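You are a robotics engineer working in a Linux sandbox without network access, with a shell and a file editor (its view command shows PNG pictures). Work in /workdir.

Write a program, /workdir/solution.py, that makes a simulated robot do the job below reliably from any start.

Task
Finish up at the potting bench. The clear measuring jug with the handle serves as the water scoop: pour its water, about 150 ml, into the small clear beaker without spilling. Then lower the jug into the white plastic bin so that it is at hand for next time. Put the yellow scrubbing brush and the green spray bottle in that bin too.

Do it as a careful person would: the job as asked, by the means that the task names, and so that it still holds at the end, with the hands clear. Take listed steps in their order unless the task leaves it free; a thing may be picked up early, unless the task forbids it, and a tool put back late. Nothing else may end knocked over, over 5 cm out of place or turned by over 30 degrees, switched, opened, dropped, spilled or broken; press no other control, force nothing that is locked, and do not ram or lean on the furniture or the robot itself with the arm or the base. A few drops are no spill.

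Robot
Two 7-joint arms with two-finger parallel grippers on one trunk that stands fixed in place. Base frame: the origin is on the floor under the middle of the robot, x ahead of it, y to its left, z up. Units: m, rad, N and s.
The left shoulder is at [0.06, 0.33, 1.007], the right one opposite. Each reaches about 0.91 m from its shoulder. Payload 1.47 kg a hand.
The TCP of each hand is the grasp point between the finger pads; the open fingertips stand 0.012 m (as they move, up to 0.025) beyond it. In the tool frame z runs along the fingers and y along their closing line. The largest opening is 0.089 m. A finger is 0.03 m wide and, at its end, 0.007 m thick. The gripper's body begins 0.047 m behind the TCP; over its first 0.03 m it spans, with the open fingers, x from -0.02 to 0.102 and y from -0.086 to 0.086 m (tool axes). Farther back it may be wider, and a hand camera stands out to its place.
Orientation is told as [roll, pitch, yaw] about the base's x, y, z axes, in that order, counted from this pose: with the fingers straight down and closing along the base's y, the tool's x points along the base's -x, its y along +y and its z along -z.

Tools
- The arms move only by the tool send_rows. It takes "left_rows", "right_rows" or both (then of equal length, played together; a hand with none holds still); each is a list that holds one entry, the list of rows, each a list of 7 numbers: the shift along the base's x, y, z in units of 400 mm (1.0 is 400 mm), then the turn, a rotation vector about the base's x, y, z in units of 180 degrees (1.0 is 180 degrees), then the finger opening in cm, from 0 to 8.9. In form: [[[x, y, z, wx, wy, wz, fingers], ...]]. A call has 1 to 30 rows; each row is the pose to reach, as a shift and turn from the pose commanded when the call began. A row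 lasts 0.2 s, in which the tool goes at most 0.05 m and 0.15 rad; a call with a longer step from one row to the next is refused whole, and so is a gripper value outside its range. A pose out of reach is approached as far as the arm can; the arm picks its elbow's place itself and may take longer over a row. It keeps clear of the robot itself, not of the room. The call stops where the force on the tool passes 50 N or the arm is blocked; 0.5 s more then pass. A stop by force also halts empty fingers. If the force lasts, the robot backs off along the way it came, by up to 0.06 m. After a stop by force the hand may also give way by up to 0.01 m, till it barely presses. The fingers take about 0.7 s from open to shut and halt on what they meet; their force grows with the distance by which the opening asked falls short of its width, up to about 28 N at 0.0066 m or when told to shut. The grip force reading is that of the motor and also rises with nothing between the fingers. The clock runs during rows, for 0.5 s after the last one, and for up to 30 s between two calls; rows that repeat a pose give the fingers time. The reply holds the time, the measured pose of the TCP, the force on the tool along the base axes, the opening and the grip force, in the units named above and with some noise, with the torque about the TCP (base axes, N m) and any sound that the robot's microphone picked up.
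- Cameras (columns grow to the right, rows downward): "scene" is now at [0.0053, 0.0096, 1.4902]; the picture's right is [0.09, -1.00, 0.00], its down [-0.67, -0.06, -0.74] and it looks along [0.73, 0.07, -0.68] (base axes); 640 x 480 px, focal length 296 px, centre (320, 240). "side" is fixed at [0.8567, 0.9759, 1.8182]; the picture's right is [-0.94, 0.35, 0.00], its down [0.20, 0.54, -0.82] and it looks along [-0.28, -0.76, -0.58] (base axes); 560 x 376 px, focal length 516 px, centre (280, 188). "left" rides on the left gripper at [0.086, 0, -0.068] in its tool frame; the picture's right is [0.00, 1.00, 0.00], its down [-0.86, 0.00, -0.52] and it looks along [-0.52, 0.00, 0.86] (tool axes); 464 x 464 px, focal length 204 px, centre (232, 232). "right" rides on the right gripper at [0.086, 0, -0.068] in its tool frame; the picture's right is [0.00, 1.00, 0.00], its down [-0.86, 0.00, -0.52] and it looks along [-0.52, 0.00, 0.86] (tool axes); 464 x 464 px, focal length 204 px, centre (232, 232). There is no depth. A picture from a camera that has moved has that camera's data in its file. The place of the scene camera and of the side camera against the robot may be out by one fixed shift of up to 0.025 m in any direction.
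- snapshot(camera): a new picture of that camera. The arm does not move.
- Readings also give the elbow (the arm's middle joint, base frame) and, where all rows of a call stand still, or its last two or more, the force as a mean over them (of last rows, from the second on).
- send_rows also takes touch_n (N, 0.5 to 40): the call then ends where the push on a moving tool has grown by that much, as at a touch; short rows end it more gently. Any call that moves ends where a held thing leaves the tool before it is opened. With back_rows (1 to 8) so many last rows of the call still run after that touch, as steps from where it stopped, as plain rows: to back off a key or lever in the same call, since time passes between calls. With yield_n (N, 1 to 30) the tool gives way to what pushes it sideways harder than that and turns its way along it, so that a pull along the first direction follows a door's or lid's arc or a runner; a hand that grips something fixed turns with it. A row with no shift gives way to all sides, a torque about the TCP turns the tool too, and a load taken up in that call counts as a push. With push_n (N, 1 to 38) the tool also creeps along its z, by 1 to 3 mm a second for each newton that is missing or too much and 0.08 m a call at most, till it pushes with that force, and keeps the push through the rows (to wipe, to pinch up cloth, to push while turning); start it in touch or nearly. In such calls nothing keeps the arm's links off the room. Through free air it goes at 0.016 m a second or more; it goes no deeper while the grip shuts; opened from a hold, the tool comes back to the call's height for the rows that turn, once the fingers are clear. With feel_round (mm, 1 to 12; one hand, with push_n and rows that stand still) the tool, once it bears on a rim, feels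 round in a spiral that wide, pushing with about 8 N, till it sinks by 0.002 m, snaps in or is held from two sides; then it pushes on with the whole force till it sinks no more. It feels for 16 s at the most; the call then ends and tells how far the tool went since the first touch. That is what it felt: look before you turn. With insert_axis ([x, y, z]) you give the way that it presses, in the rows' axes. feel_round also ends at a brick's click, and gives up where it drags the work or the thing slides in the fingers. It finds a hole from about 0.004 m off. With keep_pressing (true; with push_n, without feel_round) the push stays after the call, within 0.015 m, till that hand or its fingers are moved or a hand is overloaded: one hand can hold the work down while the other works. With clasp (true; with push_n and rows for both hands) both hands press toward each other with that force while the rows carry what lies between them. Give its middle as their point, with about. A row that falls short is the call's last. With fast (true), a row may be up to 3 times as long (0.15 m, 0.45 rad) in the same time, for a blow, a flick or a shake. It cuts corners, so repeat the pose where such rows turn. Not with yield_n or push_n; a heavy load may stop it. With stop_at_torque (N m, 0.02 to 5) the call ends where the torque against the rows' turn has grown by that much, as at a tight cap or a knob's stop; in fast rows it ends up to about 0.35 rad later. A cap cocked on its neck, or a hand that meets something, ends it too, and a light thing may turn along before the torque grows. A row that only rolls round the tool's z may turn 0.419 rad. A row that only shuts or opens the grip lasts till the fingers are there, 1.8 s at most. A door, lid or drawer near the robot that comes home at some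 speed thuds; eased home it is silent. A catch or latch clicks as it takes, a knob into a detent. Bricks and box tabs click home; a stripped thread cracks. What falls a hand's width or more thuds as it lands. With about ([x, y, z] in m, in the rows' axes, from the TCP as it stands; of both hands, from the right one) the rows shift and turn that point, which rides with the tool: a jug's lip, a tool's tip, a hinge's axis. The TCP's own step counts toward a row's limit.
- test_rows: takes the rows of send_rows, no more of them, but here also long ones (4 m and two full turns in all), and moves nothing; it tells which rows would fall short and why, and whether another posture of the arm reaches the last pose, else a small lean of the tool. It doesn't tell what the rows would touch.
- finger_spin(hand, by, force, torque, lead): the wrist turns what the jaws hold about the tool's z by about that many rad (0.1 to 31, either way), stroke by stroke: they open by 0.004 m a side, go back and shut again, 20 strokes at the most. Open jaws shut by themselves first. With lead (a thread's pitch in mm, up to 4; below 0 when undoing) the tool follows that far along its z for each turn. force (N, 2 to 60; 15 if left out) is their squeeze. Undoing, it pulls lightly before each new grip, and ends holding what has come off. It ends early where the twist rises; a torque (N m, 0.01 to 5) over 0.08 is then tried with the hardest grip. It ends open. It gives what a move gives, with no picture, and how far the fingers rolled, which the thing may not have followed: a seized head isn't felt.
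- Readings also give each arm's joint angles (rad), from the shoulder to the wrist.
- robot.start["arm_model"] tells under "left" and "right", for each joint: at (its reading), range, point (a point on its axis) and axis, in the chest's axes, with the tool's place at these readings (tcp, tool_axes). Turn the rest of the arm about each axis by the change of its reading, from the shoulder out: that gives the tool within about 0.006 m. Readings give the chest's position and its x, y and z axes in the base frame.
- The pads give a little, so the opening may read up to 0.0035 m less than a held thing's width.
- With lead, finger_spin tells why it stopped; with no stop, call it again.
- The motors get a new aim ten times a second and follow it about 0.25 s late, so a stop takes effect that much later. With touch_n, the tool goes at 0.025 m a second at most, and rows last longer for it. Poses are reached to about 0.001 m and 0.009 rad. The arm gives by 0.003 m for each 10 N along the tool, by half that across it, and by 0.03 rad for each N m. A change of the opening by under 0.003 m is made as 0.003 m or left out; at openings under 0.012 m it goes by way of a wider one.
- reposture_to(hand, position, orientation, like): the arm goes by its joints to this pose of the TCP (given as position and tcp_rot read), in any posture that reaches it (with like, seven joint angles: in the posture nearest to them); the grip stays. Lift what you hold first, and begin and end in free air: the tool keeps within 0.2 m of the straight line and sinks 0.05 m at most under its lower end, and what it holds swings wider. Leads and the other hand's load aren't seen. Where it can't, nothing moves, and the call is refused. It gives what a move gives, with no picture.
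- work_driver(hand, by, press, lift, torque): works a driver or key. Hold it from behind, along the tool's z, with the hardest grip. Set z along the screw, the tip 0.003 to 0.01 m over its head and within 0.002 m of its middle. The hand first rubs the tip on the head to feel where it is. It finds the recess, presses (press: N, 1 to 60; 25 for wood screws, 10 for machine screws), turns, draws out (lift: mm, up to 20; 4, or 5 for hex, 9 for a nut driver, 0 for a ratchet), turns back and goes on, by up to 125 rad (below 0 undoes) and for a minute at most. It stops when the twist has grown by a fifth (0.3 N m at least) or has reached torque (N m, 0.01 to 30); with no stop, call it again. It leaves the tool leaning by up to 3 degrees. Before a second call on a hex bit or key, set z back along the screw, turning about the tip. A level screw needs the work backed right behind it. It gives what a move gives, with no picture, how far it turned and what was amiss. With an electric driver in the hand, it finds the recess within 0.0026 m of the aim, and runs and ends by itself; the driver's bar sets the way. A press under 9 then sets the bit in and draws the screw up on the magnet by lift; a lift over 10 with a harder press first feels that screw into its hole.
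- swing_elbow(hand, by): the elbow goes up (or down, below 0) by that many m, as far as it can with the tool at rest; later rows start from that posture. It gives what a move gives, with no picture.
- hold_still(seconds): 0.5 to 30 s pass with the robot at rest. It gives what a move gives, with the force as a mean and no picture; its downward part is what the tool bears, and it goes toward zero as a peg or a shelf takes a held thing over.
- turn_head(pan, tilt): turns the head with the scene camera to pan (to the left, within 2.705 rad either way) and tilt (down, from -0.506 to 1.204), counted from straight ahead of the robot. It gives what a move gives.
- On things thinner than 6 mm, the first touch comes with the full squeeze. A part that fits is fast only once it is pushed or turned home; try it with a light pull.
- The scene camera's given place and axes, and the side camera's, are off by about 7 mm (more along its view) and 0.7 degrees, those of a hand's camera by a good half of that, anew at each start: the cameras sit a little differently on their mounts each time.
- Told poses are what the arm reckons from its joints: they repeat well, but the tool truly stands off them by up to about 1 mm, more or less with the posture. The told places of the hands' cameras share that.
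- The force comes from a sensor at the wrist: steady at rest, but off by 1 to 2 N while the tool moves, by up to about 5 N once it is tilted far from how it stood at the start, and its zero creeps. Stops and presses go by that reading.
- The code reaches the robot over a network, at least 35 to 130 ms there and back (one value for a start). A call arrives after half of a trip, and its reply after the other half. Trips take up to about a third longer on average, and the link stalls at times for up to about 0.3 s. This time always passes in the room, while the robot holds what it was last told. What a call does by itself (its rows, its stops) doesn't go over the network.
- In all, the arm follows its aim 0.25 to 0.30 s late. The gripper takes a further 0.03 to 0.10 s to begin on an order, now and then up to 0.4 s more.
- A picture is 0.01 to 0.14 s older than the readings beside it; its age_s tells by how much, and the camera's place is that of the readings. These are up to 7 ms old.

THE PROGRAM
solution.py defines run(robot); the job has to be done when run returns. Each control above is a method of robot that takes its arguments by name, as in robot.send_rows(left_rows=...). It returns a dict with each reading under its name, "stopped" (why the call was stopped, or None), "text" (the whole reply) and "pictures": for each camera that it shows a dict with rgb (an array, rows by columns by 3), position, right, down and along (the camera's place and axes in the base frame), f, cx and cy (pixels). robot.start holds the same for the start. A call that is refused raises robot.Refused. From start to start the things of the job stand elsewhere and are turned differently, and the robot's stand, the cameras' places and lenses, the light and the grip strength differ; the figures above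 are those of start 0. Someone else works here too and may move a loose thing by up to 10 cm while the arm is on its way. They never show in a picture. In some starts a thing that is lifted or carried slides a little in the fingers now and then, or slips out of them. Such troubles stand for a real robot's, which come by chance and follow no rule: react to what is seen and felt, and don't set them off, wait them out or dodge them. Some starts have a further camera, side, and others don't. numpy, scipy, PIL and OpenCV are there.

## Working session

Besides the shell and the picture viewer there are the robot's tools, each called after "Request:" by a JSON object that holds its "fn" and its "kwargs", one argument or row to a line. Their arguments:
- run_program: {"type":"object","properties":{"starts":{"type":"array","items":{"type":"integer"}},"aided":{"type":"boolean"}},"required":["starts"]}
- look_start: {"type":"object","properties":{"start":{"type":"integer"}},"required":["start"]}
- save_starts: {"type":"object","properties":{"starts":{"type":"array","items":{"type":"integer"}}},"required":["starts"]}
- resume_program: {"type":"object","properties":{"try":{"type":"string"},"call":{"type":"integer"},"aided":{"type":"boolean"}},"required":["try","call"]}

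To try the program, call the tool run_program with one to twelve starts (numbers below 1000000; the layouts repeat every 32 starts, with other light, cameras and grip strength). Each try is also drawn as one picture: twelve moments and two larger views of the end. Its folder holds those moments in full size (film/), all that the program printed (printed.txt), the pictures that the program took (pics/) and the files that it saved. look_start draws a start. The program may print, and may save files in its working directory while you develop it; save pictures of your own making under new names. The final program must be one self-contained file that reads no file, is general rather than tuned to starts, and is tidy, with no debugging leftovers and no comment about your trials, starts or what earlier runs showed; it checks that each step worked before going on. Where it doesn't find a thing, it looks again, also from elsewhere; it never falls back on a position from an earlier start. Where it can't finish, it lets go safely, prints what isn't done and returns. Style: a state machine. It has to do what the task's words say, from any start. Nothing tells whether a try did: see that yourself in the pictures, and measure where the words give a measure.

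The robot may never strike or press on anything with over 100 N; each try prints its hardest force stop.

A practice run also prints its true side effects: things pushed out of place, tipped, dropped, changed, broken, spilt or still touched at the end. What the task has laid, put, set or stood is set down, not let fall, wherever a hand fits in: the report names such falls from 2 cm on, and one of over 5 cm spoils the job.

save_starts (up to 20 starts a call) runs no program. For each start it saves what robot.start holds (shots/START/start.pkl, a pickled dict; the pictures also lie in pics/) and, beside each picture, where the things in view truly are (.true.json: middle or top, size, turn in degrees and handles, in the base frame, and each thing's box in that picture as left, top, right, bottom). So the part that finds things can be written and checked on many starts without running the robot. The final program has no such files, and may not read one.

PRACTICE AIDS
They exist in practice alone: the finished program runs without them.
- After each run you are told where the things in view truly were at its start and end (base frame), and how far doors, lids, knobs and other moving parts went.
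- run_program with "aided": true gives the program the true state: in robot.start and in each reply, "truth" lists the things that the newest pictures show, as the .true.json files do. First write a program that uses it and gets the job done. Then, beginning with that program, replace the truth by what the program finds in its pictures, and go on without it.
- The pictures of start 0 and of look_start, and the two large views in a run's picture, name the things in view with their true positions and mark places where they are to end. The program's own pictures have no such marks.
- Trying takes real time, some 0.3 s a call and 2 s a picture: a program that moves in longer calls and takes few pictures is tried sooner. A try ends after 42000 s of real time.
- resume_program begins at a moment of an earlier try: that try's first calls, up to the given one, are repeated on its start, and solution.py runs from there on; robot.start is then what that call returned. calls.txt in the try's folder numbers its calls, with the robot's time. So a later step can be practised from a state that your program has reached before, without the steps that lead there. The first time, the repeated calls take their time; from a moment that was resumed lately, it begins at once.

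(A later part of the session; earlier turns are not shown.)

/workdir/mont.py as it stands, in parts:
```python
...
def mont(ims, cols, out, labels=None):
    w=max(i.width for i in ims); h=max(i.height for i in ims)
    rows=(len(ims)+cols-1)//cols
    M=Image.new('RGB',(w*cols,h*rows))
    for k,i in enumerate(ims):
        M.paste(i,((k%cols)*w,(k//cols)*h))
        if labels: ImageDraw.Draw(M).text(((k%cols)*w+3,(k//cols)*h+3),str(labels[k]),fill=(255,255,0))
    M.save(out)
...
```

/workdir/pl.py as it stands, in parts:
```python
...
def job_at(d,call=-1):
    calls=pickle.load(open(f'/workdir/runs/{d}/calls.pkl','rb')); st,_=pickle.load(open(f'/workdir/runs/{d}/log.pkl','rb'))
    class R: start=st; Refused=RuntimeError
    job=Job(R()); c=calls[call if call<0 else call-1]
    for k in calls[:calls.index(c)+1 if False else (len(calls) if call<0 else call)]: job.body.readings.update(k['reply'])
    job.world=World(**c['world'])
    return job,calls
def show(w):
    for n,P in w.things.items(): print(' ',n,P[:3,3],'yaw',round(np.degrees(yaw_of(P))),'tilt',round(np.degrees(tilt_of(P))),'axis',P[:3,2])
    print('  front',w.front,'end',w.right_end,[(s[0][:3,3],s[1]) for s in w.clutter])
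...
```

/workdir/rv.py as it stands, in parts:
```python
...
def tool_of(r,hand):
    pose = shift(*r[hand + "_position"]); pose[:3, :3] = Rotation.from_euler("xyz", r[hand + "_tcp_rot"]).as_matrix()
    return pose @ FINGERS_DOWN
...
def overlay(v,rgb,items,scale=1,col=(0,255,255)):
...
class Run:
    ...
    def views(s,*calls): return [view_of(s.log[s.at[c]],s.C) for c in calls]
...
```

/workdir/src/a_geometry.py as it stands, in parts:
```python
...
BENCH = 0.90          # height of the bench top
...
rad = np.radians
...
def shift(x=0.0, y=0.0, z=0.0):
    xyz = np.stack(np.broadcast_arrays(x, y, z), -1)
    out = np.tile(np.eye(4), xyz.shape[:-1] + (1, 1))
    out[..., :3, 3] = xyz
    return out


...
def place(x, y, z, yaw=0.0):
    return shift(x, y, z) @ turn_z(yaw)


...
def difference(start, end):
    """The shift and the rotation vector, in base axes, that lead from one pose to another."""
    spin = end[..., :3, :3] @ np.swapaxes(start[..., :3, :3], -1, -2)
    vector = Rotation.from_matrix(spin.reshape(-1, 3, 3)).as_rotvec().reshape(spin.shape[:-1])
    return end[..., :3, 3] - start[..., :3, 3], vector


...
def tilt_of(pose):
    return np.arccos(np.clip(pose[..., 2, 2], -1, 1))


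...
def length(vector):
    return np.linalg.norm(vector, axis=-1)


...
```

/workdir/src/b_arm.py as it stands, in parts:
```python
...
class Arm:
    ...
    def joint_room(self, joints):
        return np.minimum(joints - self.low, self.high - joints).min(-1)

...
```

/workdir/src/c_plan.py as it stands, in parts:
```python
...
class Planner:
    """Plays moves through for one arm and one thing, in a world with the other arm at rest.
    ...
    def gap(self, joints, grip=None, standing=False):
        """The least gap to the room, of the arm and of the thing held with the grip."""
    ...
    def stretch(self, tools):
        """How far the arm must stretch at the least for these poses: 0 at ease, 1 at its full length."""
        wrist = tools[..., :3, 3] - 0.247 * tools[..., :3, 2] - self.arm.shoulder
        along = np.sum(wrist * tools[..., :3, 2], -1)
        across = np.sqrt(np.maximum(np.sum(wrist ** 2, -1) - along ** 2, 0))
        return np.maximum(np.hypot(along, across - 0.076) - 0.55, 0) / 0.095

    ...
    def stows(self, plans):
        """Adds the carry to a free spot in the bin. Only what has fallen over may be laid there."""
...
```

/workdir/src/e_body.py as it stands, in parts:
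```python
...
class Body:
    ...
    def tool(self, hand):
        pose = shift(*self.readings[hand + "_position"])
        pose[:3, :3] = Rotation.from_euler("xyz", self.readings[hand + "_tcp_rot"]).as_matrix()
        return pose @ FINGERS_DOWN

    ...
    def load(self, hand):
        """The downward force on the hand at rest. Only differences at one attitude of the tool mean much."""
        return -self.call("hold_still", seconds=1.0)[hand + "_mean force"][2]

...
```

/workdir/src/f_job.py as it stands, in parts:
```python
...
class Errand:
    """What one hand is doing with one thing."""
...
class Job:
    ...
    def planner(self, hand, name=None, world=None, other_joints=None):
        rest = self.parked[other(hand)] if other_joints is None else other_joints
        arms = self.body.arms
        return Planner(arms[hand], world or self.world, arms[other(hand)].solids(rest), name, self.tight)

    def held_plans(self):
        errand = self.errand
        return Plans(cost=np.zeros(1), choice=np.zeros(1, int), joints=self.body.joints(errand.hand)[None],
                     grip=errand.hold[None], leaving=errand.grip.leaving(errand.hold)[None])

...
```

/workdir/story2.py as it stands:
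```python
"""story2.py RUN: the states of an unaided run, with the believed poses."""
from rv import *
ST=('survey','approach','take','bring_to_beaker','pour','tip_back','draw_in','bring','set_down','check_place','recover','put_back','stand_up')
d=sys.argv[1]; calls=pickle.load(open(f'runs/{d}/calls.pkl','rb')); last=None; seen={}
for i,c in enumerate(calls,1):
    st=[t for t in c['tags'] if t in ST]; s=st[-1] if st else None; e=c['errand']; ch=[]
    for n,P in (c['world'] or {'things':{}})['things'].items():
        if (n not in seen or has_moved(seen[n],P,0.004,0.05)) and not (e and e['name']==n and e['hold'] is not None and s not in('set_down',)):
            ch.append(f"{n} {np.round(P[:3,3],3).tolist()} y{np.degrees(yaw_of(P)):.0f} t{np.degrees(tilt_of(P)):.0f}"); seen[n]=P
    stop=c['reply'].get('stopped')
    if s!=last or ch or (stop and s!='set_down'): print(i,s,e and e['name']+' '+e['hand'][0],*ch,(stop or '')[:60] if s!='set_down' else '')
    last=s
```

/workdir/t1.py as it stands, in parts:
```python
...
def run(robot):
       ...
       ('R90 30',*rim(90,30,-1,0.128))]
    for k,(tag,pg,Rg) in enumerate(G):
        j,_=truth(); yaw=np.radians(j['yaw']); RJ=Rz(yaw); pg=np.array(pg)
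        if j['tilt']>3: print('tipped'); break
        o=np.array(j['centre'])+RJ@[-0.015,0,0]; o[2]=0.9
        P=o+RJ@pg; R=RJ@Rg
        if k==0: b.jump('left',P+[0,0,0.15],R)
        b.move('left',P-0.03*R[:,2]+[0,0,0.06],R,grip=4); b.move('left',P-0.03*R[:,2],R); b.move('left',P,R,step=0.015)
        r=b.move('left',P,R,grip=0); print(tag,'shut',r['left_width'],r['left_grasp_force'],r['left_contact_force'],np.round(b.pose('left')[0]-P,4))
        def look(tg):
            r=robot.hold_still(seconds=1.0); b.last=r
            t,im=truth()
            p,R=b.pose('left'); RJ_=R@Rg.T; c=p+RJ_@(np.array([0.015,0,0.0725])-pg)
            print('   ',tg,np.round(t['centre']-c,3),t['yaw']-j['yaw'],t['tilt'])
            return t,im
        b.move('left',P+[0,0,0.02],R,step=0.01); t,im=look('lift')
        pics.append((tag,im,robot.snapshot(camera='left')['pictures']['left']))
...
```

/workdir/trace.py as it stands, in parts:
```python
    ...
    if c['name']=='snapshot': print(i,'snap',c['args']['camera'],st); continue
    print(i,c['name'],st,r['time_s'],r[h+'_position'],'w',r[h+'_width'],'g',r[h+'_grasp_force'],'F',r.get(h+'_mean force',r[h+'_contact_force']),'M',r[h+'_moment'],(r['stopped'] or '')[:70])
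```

```bash
cd /workdir && export OMP_NUM_THREADS=1; cat ld.py; python3 - <<'E'
from pl import *
d='031_start3231'; R=Run(d); calls=pickle.load(open(f'runs/{d}/calls.pkl','rb')); fits=pickle.load(open(f'runs/{d}/fits.pkl','rb'))
for i in range(33,53):
    c=calls[i-1]; r=c['reply']; print(i,c['name'],c['tags'][1:5],r.get('time_s'),r.get('left_position'),r.get('left_width'),r.get('left_contact_force'),r.get('left_moment'),(r.get('stopped') or '')[:40])
for f in fits:
    if 15<f['call']<70 and f['name']=='jug': print(f['call'],f['kind'],round(f['q'],2),f['pose'][:3,3],round(np.degrees(tilt_of(f['pose']))),*( [difference(np.eye(4),f['slide'])] if 'slide' in f else []))
ims=[];labs=[]
for k in [e['call'] for e in R.log if 22<=e['call']<=66]:
    e=R.e(k); v=R.views(k)[0]; nxt=calls[k]['world']
    if k>42 and k<63 and e['camera']=='scene': continue
    ims.append(Image.fromarray(overlay(v,e['pic']['rgb'],[('jug',nxt['things']['jug'])] if 'jug' in nxt['things'] else [])).resize((400,400 if e['camera']!='scene' else 300))); labs.append(f"{k} {e['camera']}")
mont(ims[:20],5,'v/a.png',labs)
E
```

```text
import pickle, cv2, numpy as np, glob
def load_log(d):
    st,log=pickle.load(open(d+'/log.pkl','rb'))
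    for e in log:
        for p in e['pictures'].values(): p['rgb']=cv2.imdecode(p['rgb'],1)
        e['pic']=e['pictures'][e['camera']]
    return st,log
33 hold_still ['pour', 'run', 'run', '<module>'] 75.2 [0.396, -0.0249, 1.0733] 0.0056 [0.9, 3.9, -1.7] [-0.14, 0.1, 0.06] 
34 send_rows ['send', 'follow', 'tip', 'tip_back'] 79.6 [0.3955, 0.0762, 1.0874] 0.0052 [0.2, -0.1, -1.2] [-0.03, 0.13, 0.01] 
35 hold_still ['load', 'tip_back', 'run', 'run'] 81.2 [0.3957, 0.076, 1.0876] 0.0052 [0.0, -0.2, -1.5] [0.0, 0.09, 0.01] 
36 snapshot ['picture', 'look', 'check_hold', 'tip_back'] None None None None None 
37 send_rows ['send', 'follow', 'draw_in', 'run'] 84.8 [0.4869, 0.1366, 1.08] 0.0048 [0.2, -0.3, -1.7] [0.0, 0.13, 0.01] 
38 snapshot ['picture', 'look', 'check_hold', 'draw_in'] None None None None None 
39 send_rows ['send', 'follow', 'bring', 'run'] 101.0 [0.5367, -0.0823, 1.1726] 0.0048 [0.0, -0.2, -1.2] [0.0, 0.07, 0.02] 
40 snapshot ['picture', 'look', 'check_hold', 'look_all_round'] None None None None None 
41 snapshot ['picture', 'look', 'look_all_round', 'bring'] None None None None None 
42 snapshot ['picture', 'look', 'look_all_round', 'bring'] None None None None None 
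43 hold_still ['load', 'lower_until_borne', 'let_go', 'bring'] 104.8 [0.5357, -0.0835, 1.173] 0.0048 [-0.1, -0.7, -1.6] [0.06, 0.06, 0.04] 
44 send_rows ['send', 'lower_until_borne', 'let_go', 'bring'] 111.4 [0.5363, -0.0834, 1.1134] 0.0048 [-0.2, -0.3, -1.5] [-0.02, 0.06, 0.03] 
45 send_rows ['send', 'lower_until_borne', 'let_go', 'bring'] 118.1 [0.536, -0.0827, 1.054] 0.0048 [-0.1, -0.9, -1.3] [0.08, 0.07, 0.04] 
46 send_rows ['send', 'lower_until_borne', 'let_go', 'bring'] 120.5 [0.536, -0.0836, 1.0418] 0.0048 [-0.3, -0.5, -1.3] [0.02, 0.06, 0.04] stopped in row 9 (left hand): the force 
47 send_rows ['send', 'lower_until_borne', 'let_go', 'bring'] 121.4 [0.5359, -0.0833, 1.0418] 0.0048 [-0.5, -1.3, 0.6] [0.04, -0.01, 0.02] 
48 hold_still ['load', 'lower_until_borne', 'let_go', 'bring'] 123.0 [0.5359, -0.0832, 1.0417] 0.0048 [-0.2, -1.7, 1.9] [0.06, 0.03, 0.02] 
49 send_rows ['send', 'set_fingers', 'open_and_leave', 'let_go'] 124.3 [0.5356, -0.0832, 1.0405] 0.044 [0.0, -0.6, 0.3] [0.1, 0.02, 0.02] 
50 hold_still ['set_fingers', 'open_and_leave', 'let_go', 'bring'] 125.4 [0.5357, -0.0832, 1.0405] 0.044 [-0.2, -0.4, 0.3] [0.06, -0.01, 0.02] 
51 send_rows ['send', 'follow', 'draw_back', 'open_and_leave'] 127.8 [0.5208, -0.0805, 1.169] 0.044 [-0.1, -0.4, -0.1] [0.05, -0.01, 0.03] 
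52 send_rows ['send', 'follow', 'draw_back', 'swing_to'] 129.3 [0.5046, -0.073, 1.2266] 0.044 [-0.1, -0.4, -0.1] [0.05, 0.0, 0.02] 
23 hold 0.46 [0.413 0.182 0.925] 0 (array([0., 0., 0.]), array([0., 0., 0.]))
27 hold 0.45 [0.453 0.108 0.96 ] 11 (array([-0.002,  0.   ,  0.006]), array([ 0.004,  0.163, -0.002]))
29 hold 0.29 [0.449 0.137 0.986] 45 (array([0., 0., 0.]), array([0., 0., 0.]))
31 hold 0.2 [0.45  0.138 1.004] 58 (array([0., 0., 0.]), array([0., 0., 0.]))
36 hold 0.04 [0.451 0.126 0.97 ] 20 (array([0., 0., 0.]), array([0., 0., 0.]))
38 hold 0.3 [0.54  0.185 0.957] 20 (array([0.   , 0.   , 0.004]), array([-0.033,  0.002,  0.011]))
40 hold 0.36 [ 0.604 -0.068  1.046] 11 (array([ 0.002, -0.   ,  0.001]), array([0.021, 0.189, 0.02 ]))
58 around 0.17 [ 0.586 -0.081  0.9  ] 0
58 anywhere 0.17 [ 0.586 -0.081  0.9  ] 0
65 around 0.14 [ 0.592 -0.08   0.9  ] 0
65 anywhere 0.43 [ 0.602 -0.108  0.941] 84
```

View /workdir/v/a.png

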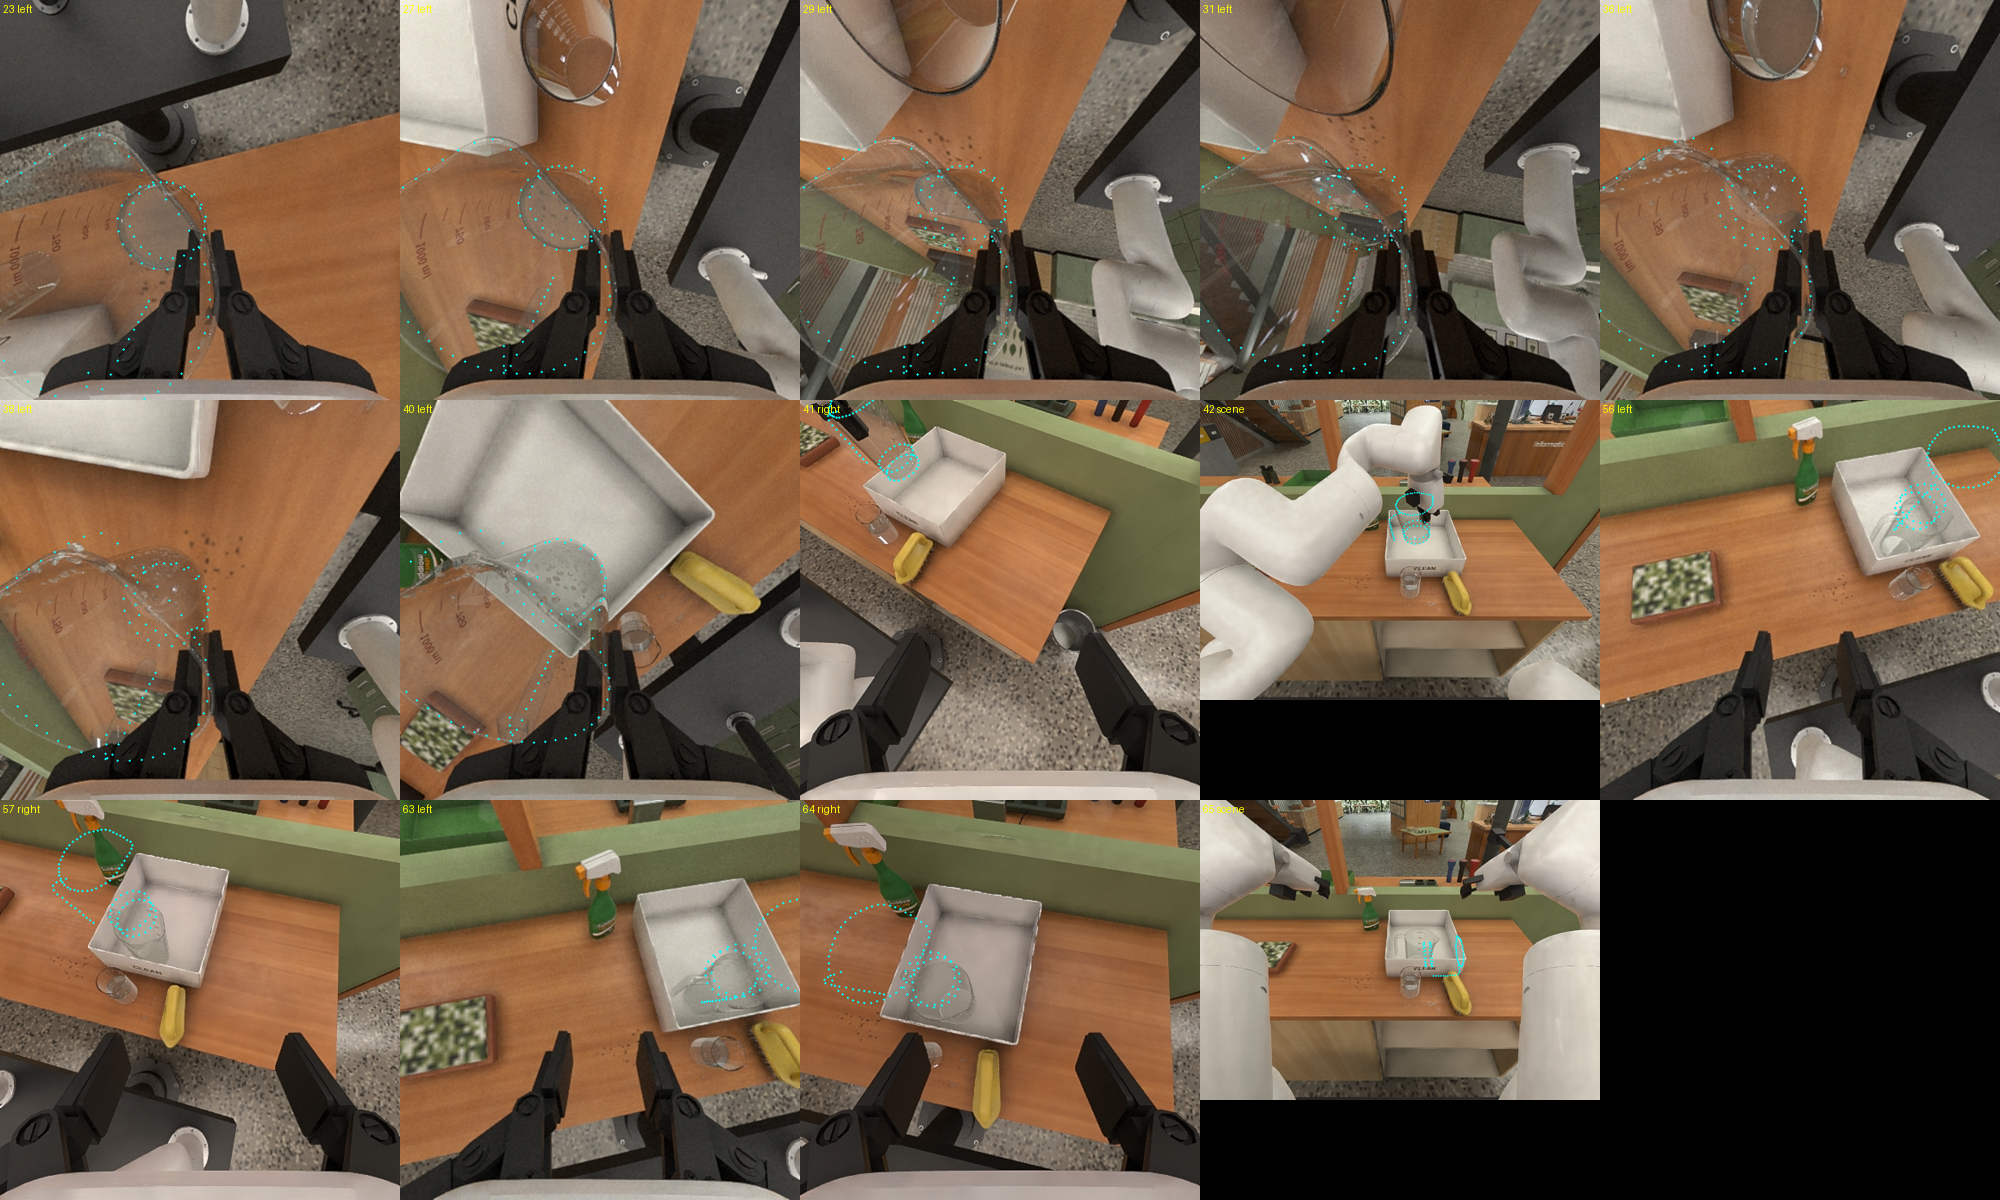

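```bash
cd /workdir && export OMP_NUM_THREADS=1; python3 - <<'E'
from pl import *
d='031_start3231'
job,calls=job_at(d,43); e=calls[42]['errand']; show(job.world)
g=[x for x in job.grips['pour'] if np.allclose(x.tool,e['grip'])][0]; print('grip',job.grips['pour'].index(g) if False else [i for i,x in enumerate(job.grips['pour']) if x is g])
job.errand=Errand('jug','left',g,None,hold=e['hold']); job.times_emptied,job.water_out=1,1.5
p=job.planner('left','jug'); h=job.held_plans()
print('joints',h.joints,'room',p.arm.joint_room(h.joints),'gap',p.gap(h.joints,h.grip),'stretch',p.stretch(job.body.tool('left')))
play=Planner.play
def spy(s,plans,route,**k):
    out=play(s,plans,route,**k); print('  play',len(plans),route.shape[1],'->',len(out)); return out
Planner.play=spy
print(len(p.stows(h)))
for i in range(19,40):
    r=calls[i-1]['reply']; print(i,calls[i-1]['name'],r.get('left_width'),r.get('left_grasp_force'),r.get('left_contact_force'),r.get('left_moment'))
for dd in sorted(glob.glob('runs/03[01]_*')):
    cs=pickle.load(open(dd+'/calls.pkl','rb')); fits=pickle.load(open(dd+'/fits.pkl','rb'))
    c=[c for c in cs if c['name']=='hold_still' and c['tags'][1]=='pour'][0]; hnd=c['errand']['hand']; r=c['reply']
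    gi=[i for i,x in enumerate(job.grips['pour']) if np.allclose(x.tool,c['errand']['grip'])]
    print(dd[5:],hnd,gi,r[hnd+'_width'],r[hnd+'_grasp_force'],r[hnd+'_mean force'],r[hnd+'_moment'],[(round(f['q'],2),round(float(np.degrees(length(difference(np.eye(4),f['slide'])[1]))))) for f in fits if f['kind']=='hold' and f['name']=='jug'][:9].__repr__().replace('np.float64',''))
E
```

```text
  bin [ 0.697 -0.102  0.9  ] yaw -91 tilt 0 axis [0. 0. 1.]
  brush [ 0.413 -0.205  0.9  ] yaw -171 tilt 0 axis [0. 0. 1.]
  bottle [0.86  0.148 0.9  ] yaw -64 tilt 0 axis [0. 0. 1.]
  jug [ 0.604 -0.068  1.046] yaw 118 tilt 11 axis [-0.141  0.122  0.982]
  beaker [ 0.452 -0.04   0.9  ] yaw -111 tilt 0 axis [0. 0. 1.]
  front 0.3460000000000002 end -0.6499999999999997 [(array([0.646, 0.625, 0.92 ]), array([0.105, 0.14 , 0.02 ]))]
grip [6]
joints [[-1.869 -0.517  2.25   1.     0.38   1.487 -0.333]] room [0.45] gap [0.049] stretch 0.7257689480350928
  play 0 6 -> 0
0
19 hold_still 0.0067 28.1 [0.4, 1.3, 1.0] [-0.04, -0.04, 0.08]
20 snapshot None None None None
21 send_rows 0.0067 28.2 [-0.3, 1.4, -2.5] [-0.02, -0.09, 0.08]
22 hold_still 0.0067 27.8 [-0.3, 1.1, -2.7] [0.01, -0.09, 0.07]
23 snapshot None None None None
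24 send_rows 0.0067 28.0 [-1.1, 0.8, -2.6] [0.06, -0.02, 0.09]
25 send_rows 0.0063 28.2 [-0.2, 0.1, -3.4] [-0.05, 0.14, 0.03]
26 hold_still 0.0063 27.6 [-0.2, -0.3, -3.2] [-0.03, 0.15, 0.02]
27 snapshot None None None None
28 send_rows 0.0063 28.1 [0.7, 0.9, -3.7] [-0.27, 0.26, 0.04]
29 snapshot None None None None
30 send_rows 0.0063 28.4 [0.8, 1.3, -3.3] [-0.34, 0.26, 0.06]
31 snapshot None None None None
32 send_rows 0.0056 26.7 [1.0, 3.5, -1.7] [-0.12, 0.1, 0.08]
33 hold_still 0.0056 27.5 [0.9, 3.9, -1.7] [-0.14, 0.1, 0.06]
34 send_rows 0.0052 27.1 [0.2, -0.1, -1.2] [-0.03, 0.13, 0.01]
35 hold_still 0.0052 26.9 [0.0, -0.2, -1.5] [0.0, 0.09, 0.01]
36 snapshot None None None None
37 send_rows 0.0048 26.4 [0.2, -0.3, -1.7] [0.0, 0.13, 0.01]
38 snapshot None None None None
39 send_rows 0.0048 26.9 [0.0, -0.2, -1.2] [0.0, 0.07, 0.02]
030_start3212 right [4] 0.008 22.5 [0.01, 0.22, -1.78] [-0.07, 0.13, -0.01] [((0.77), 0), ((0.61), 0), ((0.42), 0), ((0.38), 0), ((0.63), 0), ((0.56), 0), ((0.24), 0)]
030_start3213 left [3] 0.0076 27.7 [-2.93, -0.02, -1.03] [-0.16, 0.02, -0.42] [((0.72), 0), ((0.54), 0), ((0.73), 1), ((0.48), 0), ((0.69), 0), ((0.28), 0)]
030_start3214 left [4] 0.008 20.6 [-0.26, 0.32, -1.39] [-0.11, 0.09, -0.06] [((0.8), 0), ((0.69), 0), ((0.61), 0), ((0.53), 0), ((0.69), 0), ((0.76), 0), ((0.48), 6), ((0.19), 0)]
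030_start3215 left [3] 0.0073 27.8 [-0.1, -0.49, -2.24] [-0.08, 0.09, 0.03] [((0.48), 0), ((0.36), 0), ((0.51), 1), ((0.36), 3), ((0.61), 4), ((0.55), 0), ((0.17), 0)]
030_start3217 left [10] 0.0081 23.6 [0.01, -0.22, -2.13] [-0.07, 0.02, 0.08] [((0.69), 0), ((0.67), 0), ((0.78), 2), ((0.63), 0), ((0.66), 0), ((0.72), 0), ((0.17), 0)]
030_start3218 left [8] 0.0092 28.0 [0.45, -0.07, -1.75] [-0.04, 0.16, 0.04] [((0.69), 0), ((0.26), 0), ((0.2), 0), ((0.19), 0), ((0.27), 0), ((0.27), 0), ((0.26), 0)]
030_start3219 left [3] 0.0071 28.4 [0.78, 0.37, -1.97] [-0.07, 0.12, 0.14] [((0.43), 0), ((0.26), 0), ((0.5), 2), ((0.33), 0), ((0.44), 0), ((0.55), 0), ((0.2), 0)]
030_start3220 left [13] 0.0077 28.0 [1.07, 1.29, 1.68] [-0.62, 0.18, 0.05] [((0.8), 0), ((0.67), 0), ((0.56), 0), ((0.37), 0), ((0.56), 7), ((0.62), 0), ((0.36), 3), ((0.28), 0)]
030_start3221 left [7] 0.0076 28.2 [0.61, -2.68, -1.49] [0.01, 0.17, 0.1] [((0.61), 0), ((0.74), 3), ((0.66), 5), ((0.42), 0), ((0.57), 0), ((0.66), 2), ((0.06), 0)]
030_start3222 left [5] 0.0092 28.1 [-0.42, 0.66, -2.42] [0.0, 0.06, -0.08] [((0.51), 0), ((0.45), 2), ((0.45), 0), ((0.48), 0), ((0.3), 0), ((0.34), 0), ((0.18), 0)]
030_start3223 left [15] 0.0068 20.6 [0.82, 3.29, -2.83] [-0.11, 0.17, 0.18] [((0.67), 0), ((0.34), 0), ((0.33), 5), ((0.35), 2), ((0.06), 0), ((0.51), 0), ((0.11), 0)]
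031_start3224 left [5] 0.0095 28.4 [0.28, 0.88, -2.2] [-0.06, 0.13, 0.01] [((0.66), 0), ((0.45), 0), ((0.43), 0), ((0.44), 0), ((0.44), 0), ((0.43), 0), ((0.44), 0), ((0.65), 0), ((0.62), 0)]
031_start3225 left [10] 0.008 28.1 [-0.97, 1.32, -2.56] [-0.08, -0.14, -0.08] [((0.69), 0), ((0.41), 0), ((0.62), 2), ((0.53), 0), ((0.7), 6), ((0.65), 0), ((0.28), 0)]
031_start3226 left [2] 0.0095 27.7 [0.05, -0.1, -1.39] [0.0, -0.19, -0.02] [((0.59), 0), ((0.53), 5), ((0.28), 0), ((0.19), 0), ((0.4), 0), ((0.51), 0), ((0.24), 0)]
031_start3227 left [5] 0.0095 26.9 [-0.36, 1.22, -2.11] [-0.16, 0.07, -0.1] [((0.63), 0), ((0.65), 3), ((0.59), 0), ((0.61), 0), ((0.61), 0), ((0.62), 2), ((0.4), 0)]
031_start3228 right [8] 0.008 24.8 [-0.25, 0.13, -1.11] [-0.2, -0.03, -0.01] [((0.63), 0), ((0.76), 2), ((0.65), 0), ((0.56), 0), ((0.14), 0), ((0.13), 0), ((0.38), 1)]
031_start3229 left [8] 0.008 27.9 [0.36, 0.08, -1.48] [-0.13, 0.11, 0.04] [((0.48), 0), ((0.23), 0), ((0.23), 0), ((0.44), 4), ((0.32), 3), ((0.49), 0), ((0.12), 0)]
031_start3230 left [7] 0.0076 20.4 [-0.02, -1.44, -3.73] [0.25, -0.2, 0.18] [((0.64), 0), ((0.39), 0), ((0.41), 0), ((0.35), 0), ((0.54), 5), ((0.48), 0), ((0.06), 0)]
031_start3231 left [6] 0.0056 27.5 [1.02, 3.8, -1.75] [-0.14, 0.1, 0.06] [((0.46), 0), ((0.45), 9), ((0.29), 0), ((0.2), 0), ((0.04), 0), ((0.3), 2), ((0.36), 11)]
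031_start3232 right [7] 0.0076 28.3 [2.82, -0.06, 1.69] [-0.53, 0.19, 0.39] [((0.63), 0), ((0.45), 0), ((0.45), 0), ((0.36), 0), ((0.5), 0), ((0.38), 0), ((0.23), 0)]
031_start3233 right [17] 0.0084 27.5 [0.04, -0.15, -1.85] [0.03, 0.08, -0.01] [((0.79), 0), ((0.32), 0), ((0.32), 0), ((0.31), 0), ((0.22), 0), ((0.24), 0), ((0.09), 0)]
031_start3242 left [11] 0.0076 28.7 [0.74, -0.71, -1.17] [-0.19, 0.08, 0.14] [((0.57), 0), ((0.47), 0), ((0.66), 0), ((0.66), 0), ((0.52), 0), ((0.69), 6), ((0.7), 9), ((0.77), 0), ((0.47), 3)]
031_start3248 left [5] 0.0091 27.8 [-0.03, -0.01, -1.29] [-0.08, 0.12, 0.01] [((0.64), 0), ((0.4), 0), ((0.31), 0), ((0.47), 1), ((0.38), 0), ((0.37), 1), ((0.38), 2), ((0.39), 0)]
```

```bash
cd /workdir && export OMP_NUM_THREADS=1; python3 story2.py 031_start3224 | head -60; python3 - <<'E'
from pl import *
d='031_start3224'; R=Run(d); calls=pickle.load(open(f'runs/{d}/calls.pkl','rb')); fits=pickle.load(open(f'runs/{d}/fits.pkl','rb'))
ims=[];labs=[]
for f in fits:
    if f['name']=='beaker' and len(ims)<15 and f['views']==1:
        print(f['call'],f['kind'],round(f['q'],2),f['pose'][:3,3],f['views'])
        k=f['call']; e=R.e(k); v=R.views(k)[0]
        ims.append(Image.fromarray(overlay(v,e['pic']['rgb'],[('beaker',place(0.332,-0.119,BENCH,rad(109))@shift(0.002))])).resize((400,400))); labs.append(f"{k} q{f['q']:.2f}")
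mont(ims,5,'v/b.png',labs)
E
```

```text
2 survey None 
9 approach jug r bin [0.681, -0.14, 0.9] y-174 t0 brush [0.398, -0.314, 0.9] y81 t0 bottle [0.692, 0.224, 0.9] y-152 t0 jug [0.432, 0.255, 0.9] y-122 t0 beaker [0.33, -0.117, 0.9] y19 t0 
16 take jug r 
24 bring_to_beaker jug r 
27 pour jug r 
28 recover jug r 
29 tip_back jug r 
34 bring_to_beaker jug r 
36 pour jug r 
37 recover jug r 
38 tip_back jug r 
43 bring_to_beaker jug r 
45 pour jug r 
46 recover jug r 
47 tip_back jug r 
52 bring jug r 
57 set_down jug r jug [0.419, -0.0, 0.945] y150 t0 
61 set_down jug r jug [0.418, -0.0, 0.9] y150 t0 
64 check_place jug r 
65 survey None 
71 approach jug r jug [0.418, -0.003, 0.9] y153 t0 beaker [0.33, -0.117, 0.9] y21 t0 
78 take jug r 
86 bring_to_beaker jug r 
88 pour jug r 
89 recover jug r 
90 tip_back jug r 
95 bring_to_beaker jug r 
97 pour jug r 
98 recover jug r 
99 tip_back jug r 
104 bring_to_beaker jug r 
106 pour jug r 
107 recover jug r 
108 tip_back jug r 
113 bring jug r 
122 set_down jug r jug [0.418, -0.001, 0.944] y120 t0 
126 set_down jug r jug [0.418, -0.0, 0.9] y120 t0 
129 check_place jug r 
130 survey None 
136 approach jug l 
141 approach jug l jug [0.418, -0.001, 0.9] y126 t0 
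143 take jug l jug [0.418, -0.001, 0.9] y121 t0 
151 bring_to_beaker jug l 
153 pour jug l 
156 pour jug l beaker [0.331, -0.117, 0.9] y30 t0 
158 pour jug l beaker [0.331, -0.116, 0.9] y13 t0 
160 tip_back jug l 
163 draw_in jug l 
165 bring jug l 
170 set_down jug l jug [0.693, -0.092, 1.043] y126 t0 
174 set_down jug l jug [0.692, -0.092, 0.904] y126 t0 
177 check_place jug l 
178 survey None jug [0.688, -0.088, 0.904] y127 t0 
185 approach brush r beaker [0.33, -0.117, 0.9] y-3 t0 
192 take brush r 
200 draw_in brush r 
202 bring brush r 
207 set_down brush r brush [0.706, -0.231, 1.042] y-144 t0 
211 set_down brush r brush [0.706, -0.231, 0.904] y-144 t0 
214 check_place brush r 
27 around 0.25 [ 0.332 -0.118  0.9  ] 1
36 around 0.24 [ 0.331 -0.118  0.9  ] 1
45 around 0.24 [ 0.331 -0.118  0.9  ] 1
88 around 0.26 [ 0.331 -0.118  0.9  ] 1
97 around 0.26 [ 0.331 -0.117  0.9  ] 1
106 around 0.25 [ 0.332 -0.118  0.9  ] 1
153 around 0.37 [ 0.331 -0.117  0.9  ] 1
155 around 0.58 [ 0.331 -0.117  0.9  ] 1
157 around 0.47 [ 0.331 -0.116  0.9  ] 1
```

View /workdir/v/b.png

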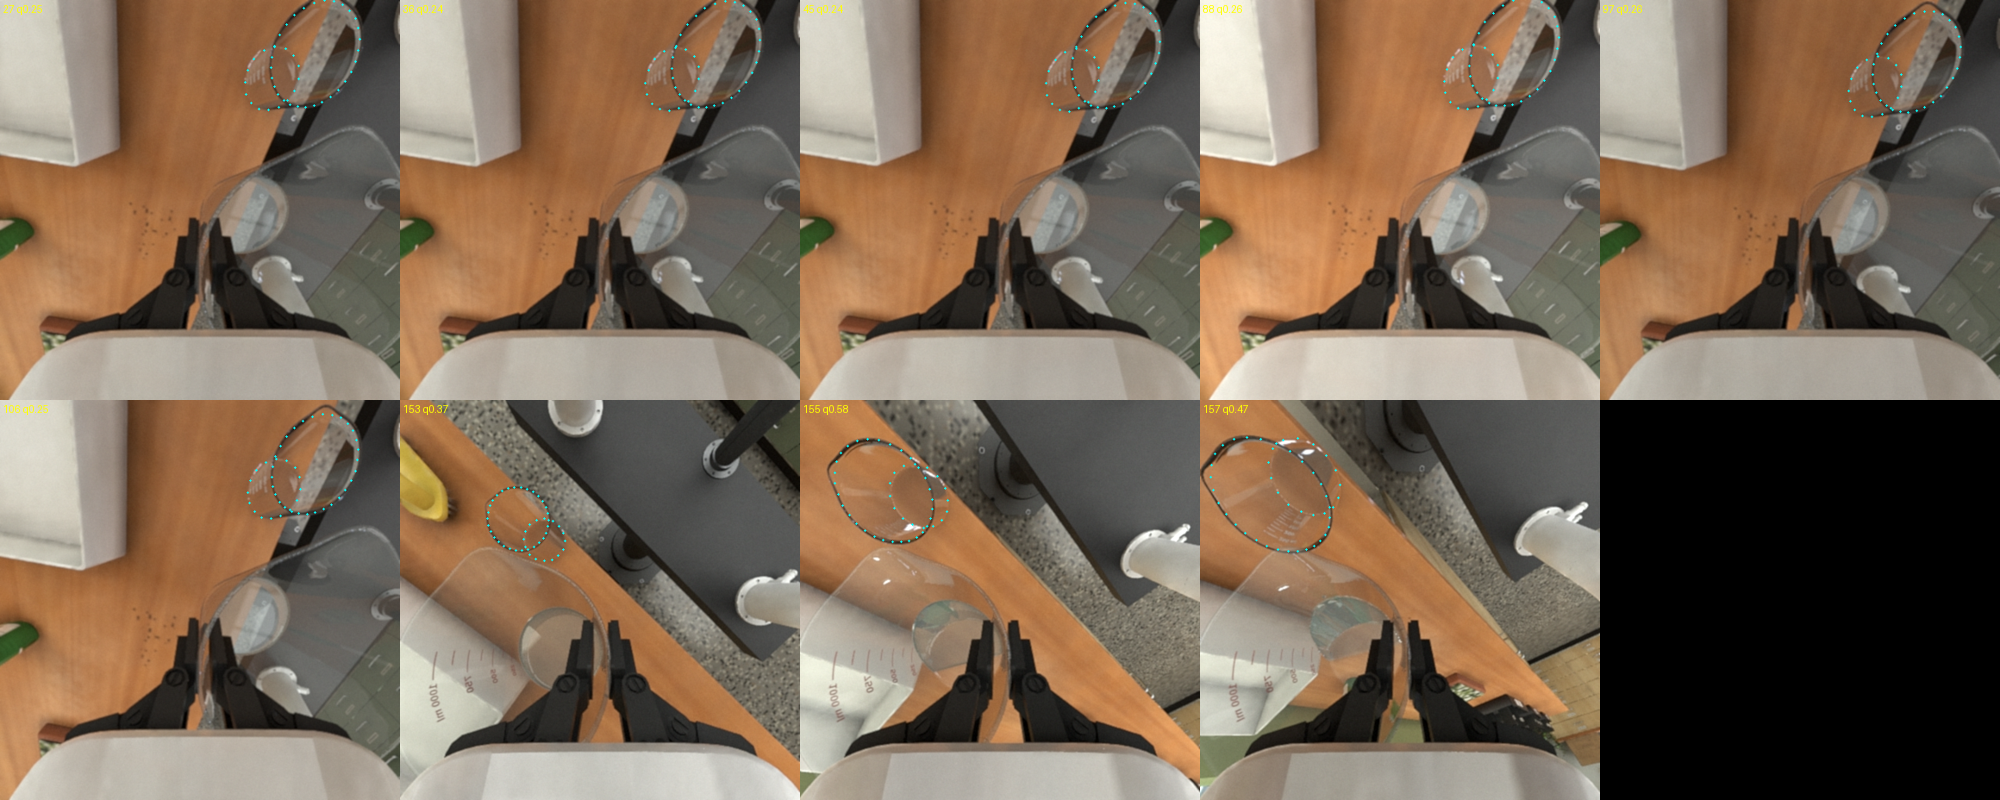

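```bash
cd /workdir && export OMP_NUM_THREADS=1; cat > contact.py <<'E'
from pl import *
for dd in sorted(sum([glob.glob(f'runs/{p}_*') for p in sys.argv[1:]],[])):
    cs=pickle.load(open(dd+'/calls.pkl','rb'))
    c=[c for c in cs if c['name']=='hold_still' and c['tags'][1]=='pour'][0]; h=c['errand']['hand']
    A=[];Y=[];M=[]
    for k in cs:
        r=k['reply']; e=k['errand']
        if h+'_contact_force' not in r or r.get('stopped') or any(t in k['tags'] for t in('set_down','take','let_go')): continue
        if e and e['hand']==h and e['hold'] is not None:
            if e['name']!='jug' or k is c or 'pour' in k['tags'] and k['name']=='send_rows' and cs[cs.index(k)+1] is c if False else e['name']!='jug': continue
            i=[j for j,x in enumerate(cs) if x is k][0]; ic=[j for j,x in enumerate(cs) if x is c][0]
            if i in(ic,ic-1): continue
            w=(1,1) if i<ic else (1,0)
        else: w=(0,0)
        R=tool_of(r,h)[:3,:3]
        A.append(np.c_[R,np.eye(3),np.outer((0,0,-1),w)]); Y.append(r[h+'_contact_force'])
    A=np.vstack(A);Y=np.hstack(Y); x=np.linalg.lstsq(A,Y,rcond=None)[0]
    R=tool_of(c['reply'],h)[:3,:3]
    res=np.array(c['reply'][h+'_mean force'])-np.c_[R,np.eye(3),np.outer((0,0,-1),(1,0))]@x
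    print(dd[5:],'b',x[:3],'jug,water',x[6:],'rms',round(np.std(Y-A@x),2),'residual at end of pour',res,round(length(res),1))
E
python3 contact.py 030 031; python3 - <<'E'
from pl import *
qs=[]
for dd in sorted(glob.glob('runs/0[23]*_*')):
    try: fits=pickle.load(open(dd+'/fits.pkl','rb'))
    except Exception: continue
    qs+=[(round(f['q'],2),dd[5:],f['call']) for f in fits if f['name']=='beaker' and f['views']==1]
print(len(qs),np.percentile([q[0] for q in qs],[5,10,25,50])); print(sorted(qs)[:25])
E
```

```text
030_start3212 b [-0.027  0.055  0.083] jug,water [1.27  1.849] rms 0.15 residual at end of pour [ 0.13   0.095 -0.471] 0.5
030_start3213 b [ 0.05  -0.108 -0.838] jug,water [1.913 1.583] rms 0.36 residual at end of pour [-2.811  0.914  0.948] 3.1
030_start3214 b [-0.141 -0.271  0.342] jug,water [1.623 1.503] rms 0.18 residual at end of pour [-0.497  0.226  0.019] 0.5
030_start3215 b [-0.051  0.004 -0.132] jug,water [1.554 1.729] rms 0.21 residual at end of pour [ 0.018 -0.356 -0.561] 0.7
030_start3217 b [-0.132  0.052  0.274] jug,water [1.529 1.66 ] rms 0.21 residual at end of pour [-0.125 -0.251 -0.415] 0.5
030_start3218 b [ 0.052 -0.068  0.391] jug,water [1.467 1.743] rms 0.23 residual at end of pour [ 0.137 -0.138 -0.468] 0.5
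030_start3219 b [-0.082  0.118  0.138] jug,water [1.668 1.772] rms 0.22 residual at end of pour [ 0.654  0.398 -0.39 ] 0.9
030_start3220 b [-0.622 -0.483  1.77 ] jug,water [1.626 0.354] rms 0.57 residual at end of pour [ 0.348 -0.547  2.597] 2.7
030_start3221 b [ 0.037  0.183 -2.434] jug,water [2.374 1.622] rms 0.32 residual at end of pour [ 1.256 -0.352  1.665] 2.1
030_start3222 b [-0.488 -0.055  0.045] jug,water [1.296 1.837] rms 0.26 residual at end of pour [-0.413  0.977 -1.502] 1.8
030_start3223 b [ 1.306 -1.413 -3.337] jug,water [2.654 1.458] rms 0.86 residual at end of pour [-1.163  1.197  2.568] 3.1
031_start3224 b [-0.248 -0.17   0.678] jug,water [1.524 1.471] rms 0.22 residual at end of pour [-0.235  0.084 -0.609] 0.7
031_start3225 b [ 0.105 -0.421 -0.227] jug,water [1.165 2.01 ] rms 0.29 residual at end of pour [-0.449  1.438 -1.413] 2.1
031_start3226 b [ 0.103  0.096 -0.185] jug,water [1.471 1.173] rms 0.22 residual at end of pour [-0.438 -0.038  0.722] 0.8
031_start3227 b [ 0.157 -1.856  0.232] jug,water [0.066 0.618] rms 0.47 residual at end of pour [-1.042  0.706  0.111] 1.3
031_start3228 b [-0.059 -0.083  0.338] jug,water [1.973 1.429] rms 0.2 residual at end of pour [ 0.011 -0.442  0.453] 0.6
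031_start3229 b [ 0.032 -0.058  0.131] jug,water [1.394 1.796] rms 0.2 residual at end of pour [ 0.134 -0.206 -0.151] 0.3
031_start3230 b [-0.379  0.68   0.759] jug,water [0.261 1.995] rms 0.39 residual at end of pour [-0.192 -1.378 -3.111] 3.4
031_start3231 b [-0.1    0.385  0.376] jug,water [1.143 1.879] rms 0.35 residual at end of pour [ 1.627  3.377 -0.779] 3.8
031_start3232 b [-0.773  1.154  1.119] jug,water [3.111 0.676] rms 0.49 residual at end of pour [ 3.242 -0.313  2.788] 4.3
031_start3233 b [ 0.011 -0.038 -0.321] jug,water [1.522 1.358] rms 0.16 residual at end of pour [ 0.21  -0.43  -0.148] 0.5
031_start3242 b [0.116 0.028 0.68 ] jug,water [1.682 1.6  ] rms 0.22 residual at end of pour [-0.289 -0.981 -0.337] 1.1
031_start3248 b [ 0.137 -0.066  0.031] jug,water [1.503 1.602] rms 0.14 residual at end of pour [-0.045 -0.017  0.141] 0.1
153 [0.342 0.38  0.45  0.53 ]
[(np.float64(0.24), '031_start3224', 36), (np.float64(0.24), '031_start3224', 45), (np.float64(0.25), '031_start3224', 27), (np.float64(0.25), '031_start3224', 106), (np.float64(0.26), '031_start3224', 88), (np.float64(0.26), '031_start3224', 97), (np.float64(0.32), '022_start40', 30), (np.float64(0.33), '031_start3225', 26), (np.float64(0.35), '030_start3221', 29), (np.float64(0.36), '022_start16', 30), (np.float64(0.36), '022_start5', 31), (np.float64(0.36), '023_start16', 30), (np.float64(0.36), '023_start6', 31), (np.float64(0.37), '030_start3214', 29), (np.float64(0.37), '031_start3224', 153), (np.float64(0.38), '022_start21', 29), (np.float64(0.38), '022_start38', 31), (np.float64(0.38), '023_start30', 28), (np.float64(0.38), '023_start30', 30), (np.float64(0.38), '023_start79', 29), (np.float64(0.38), '031_start3228', 31), (np.float64(0.4), '022_start5', 29), (np.float64(0.4), '023_start62', 30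), (np.float64(0.4), '030_start3212', 29), (np.float64(0.4), '030_start3220', 30)]
```

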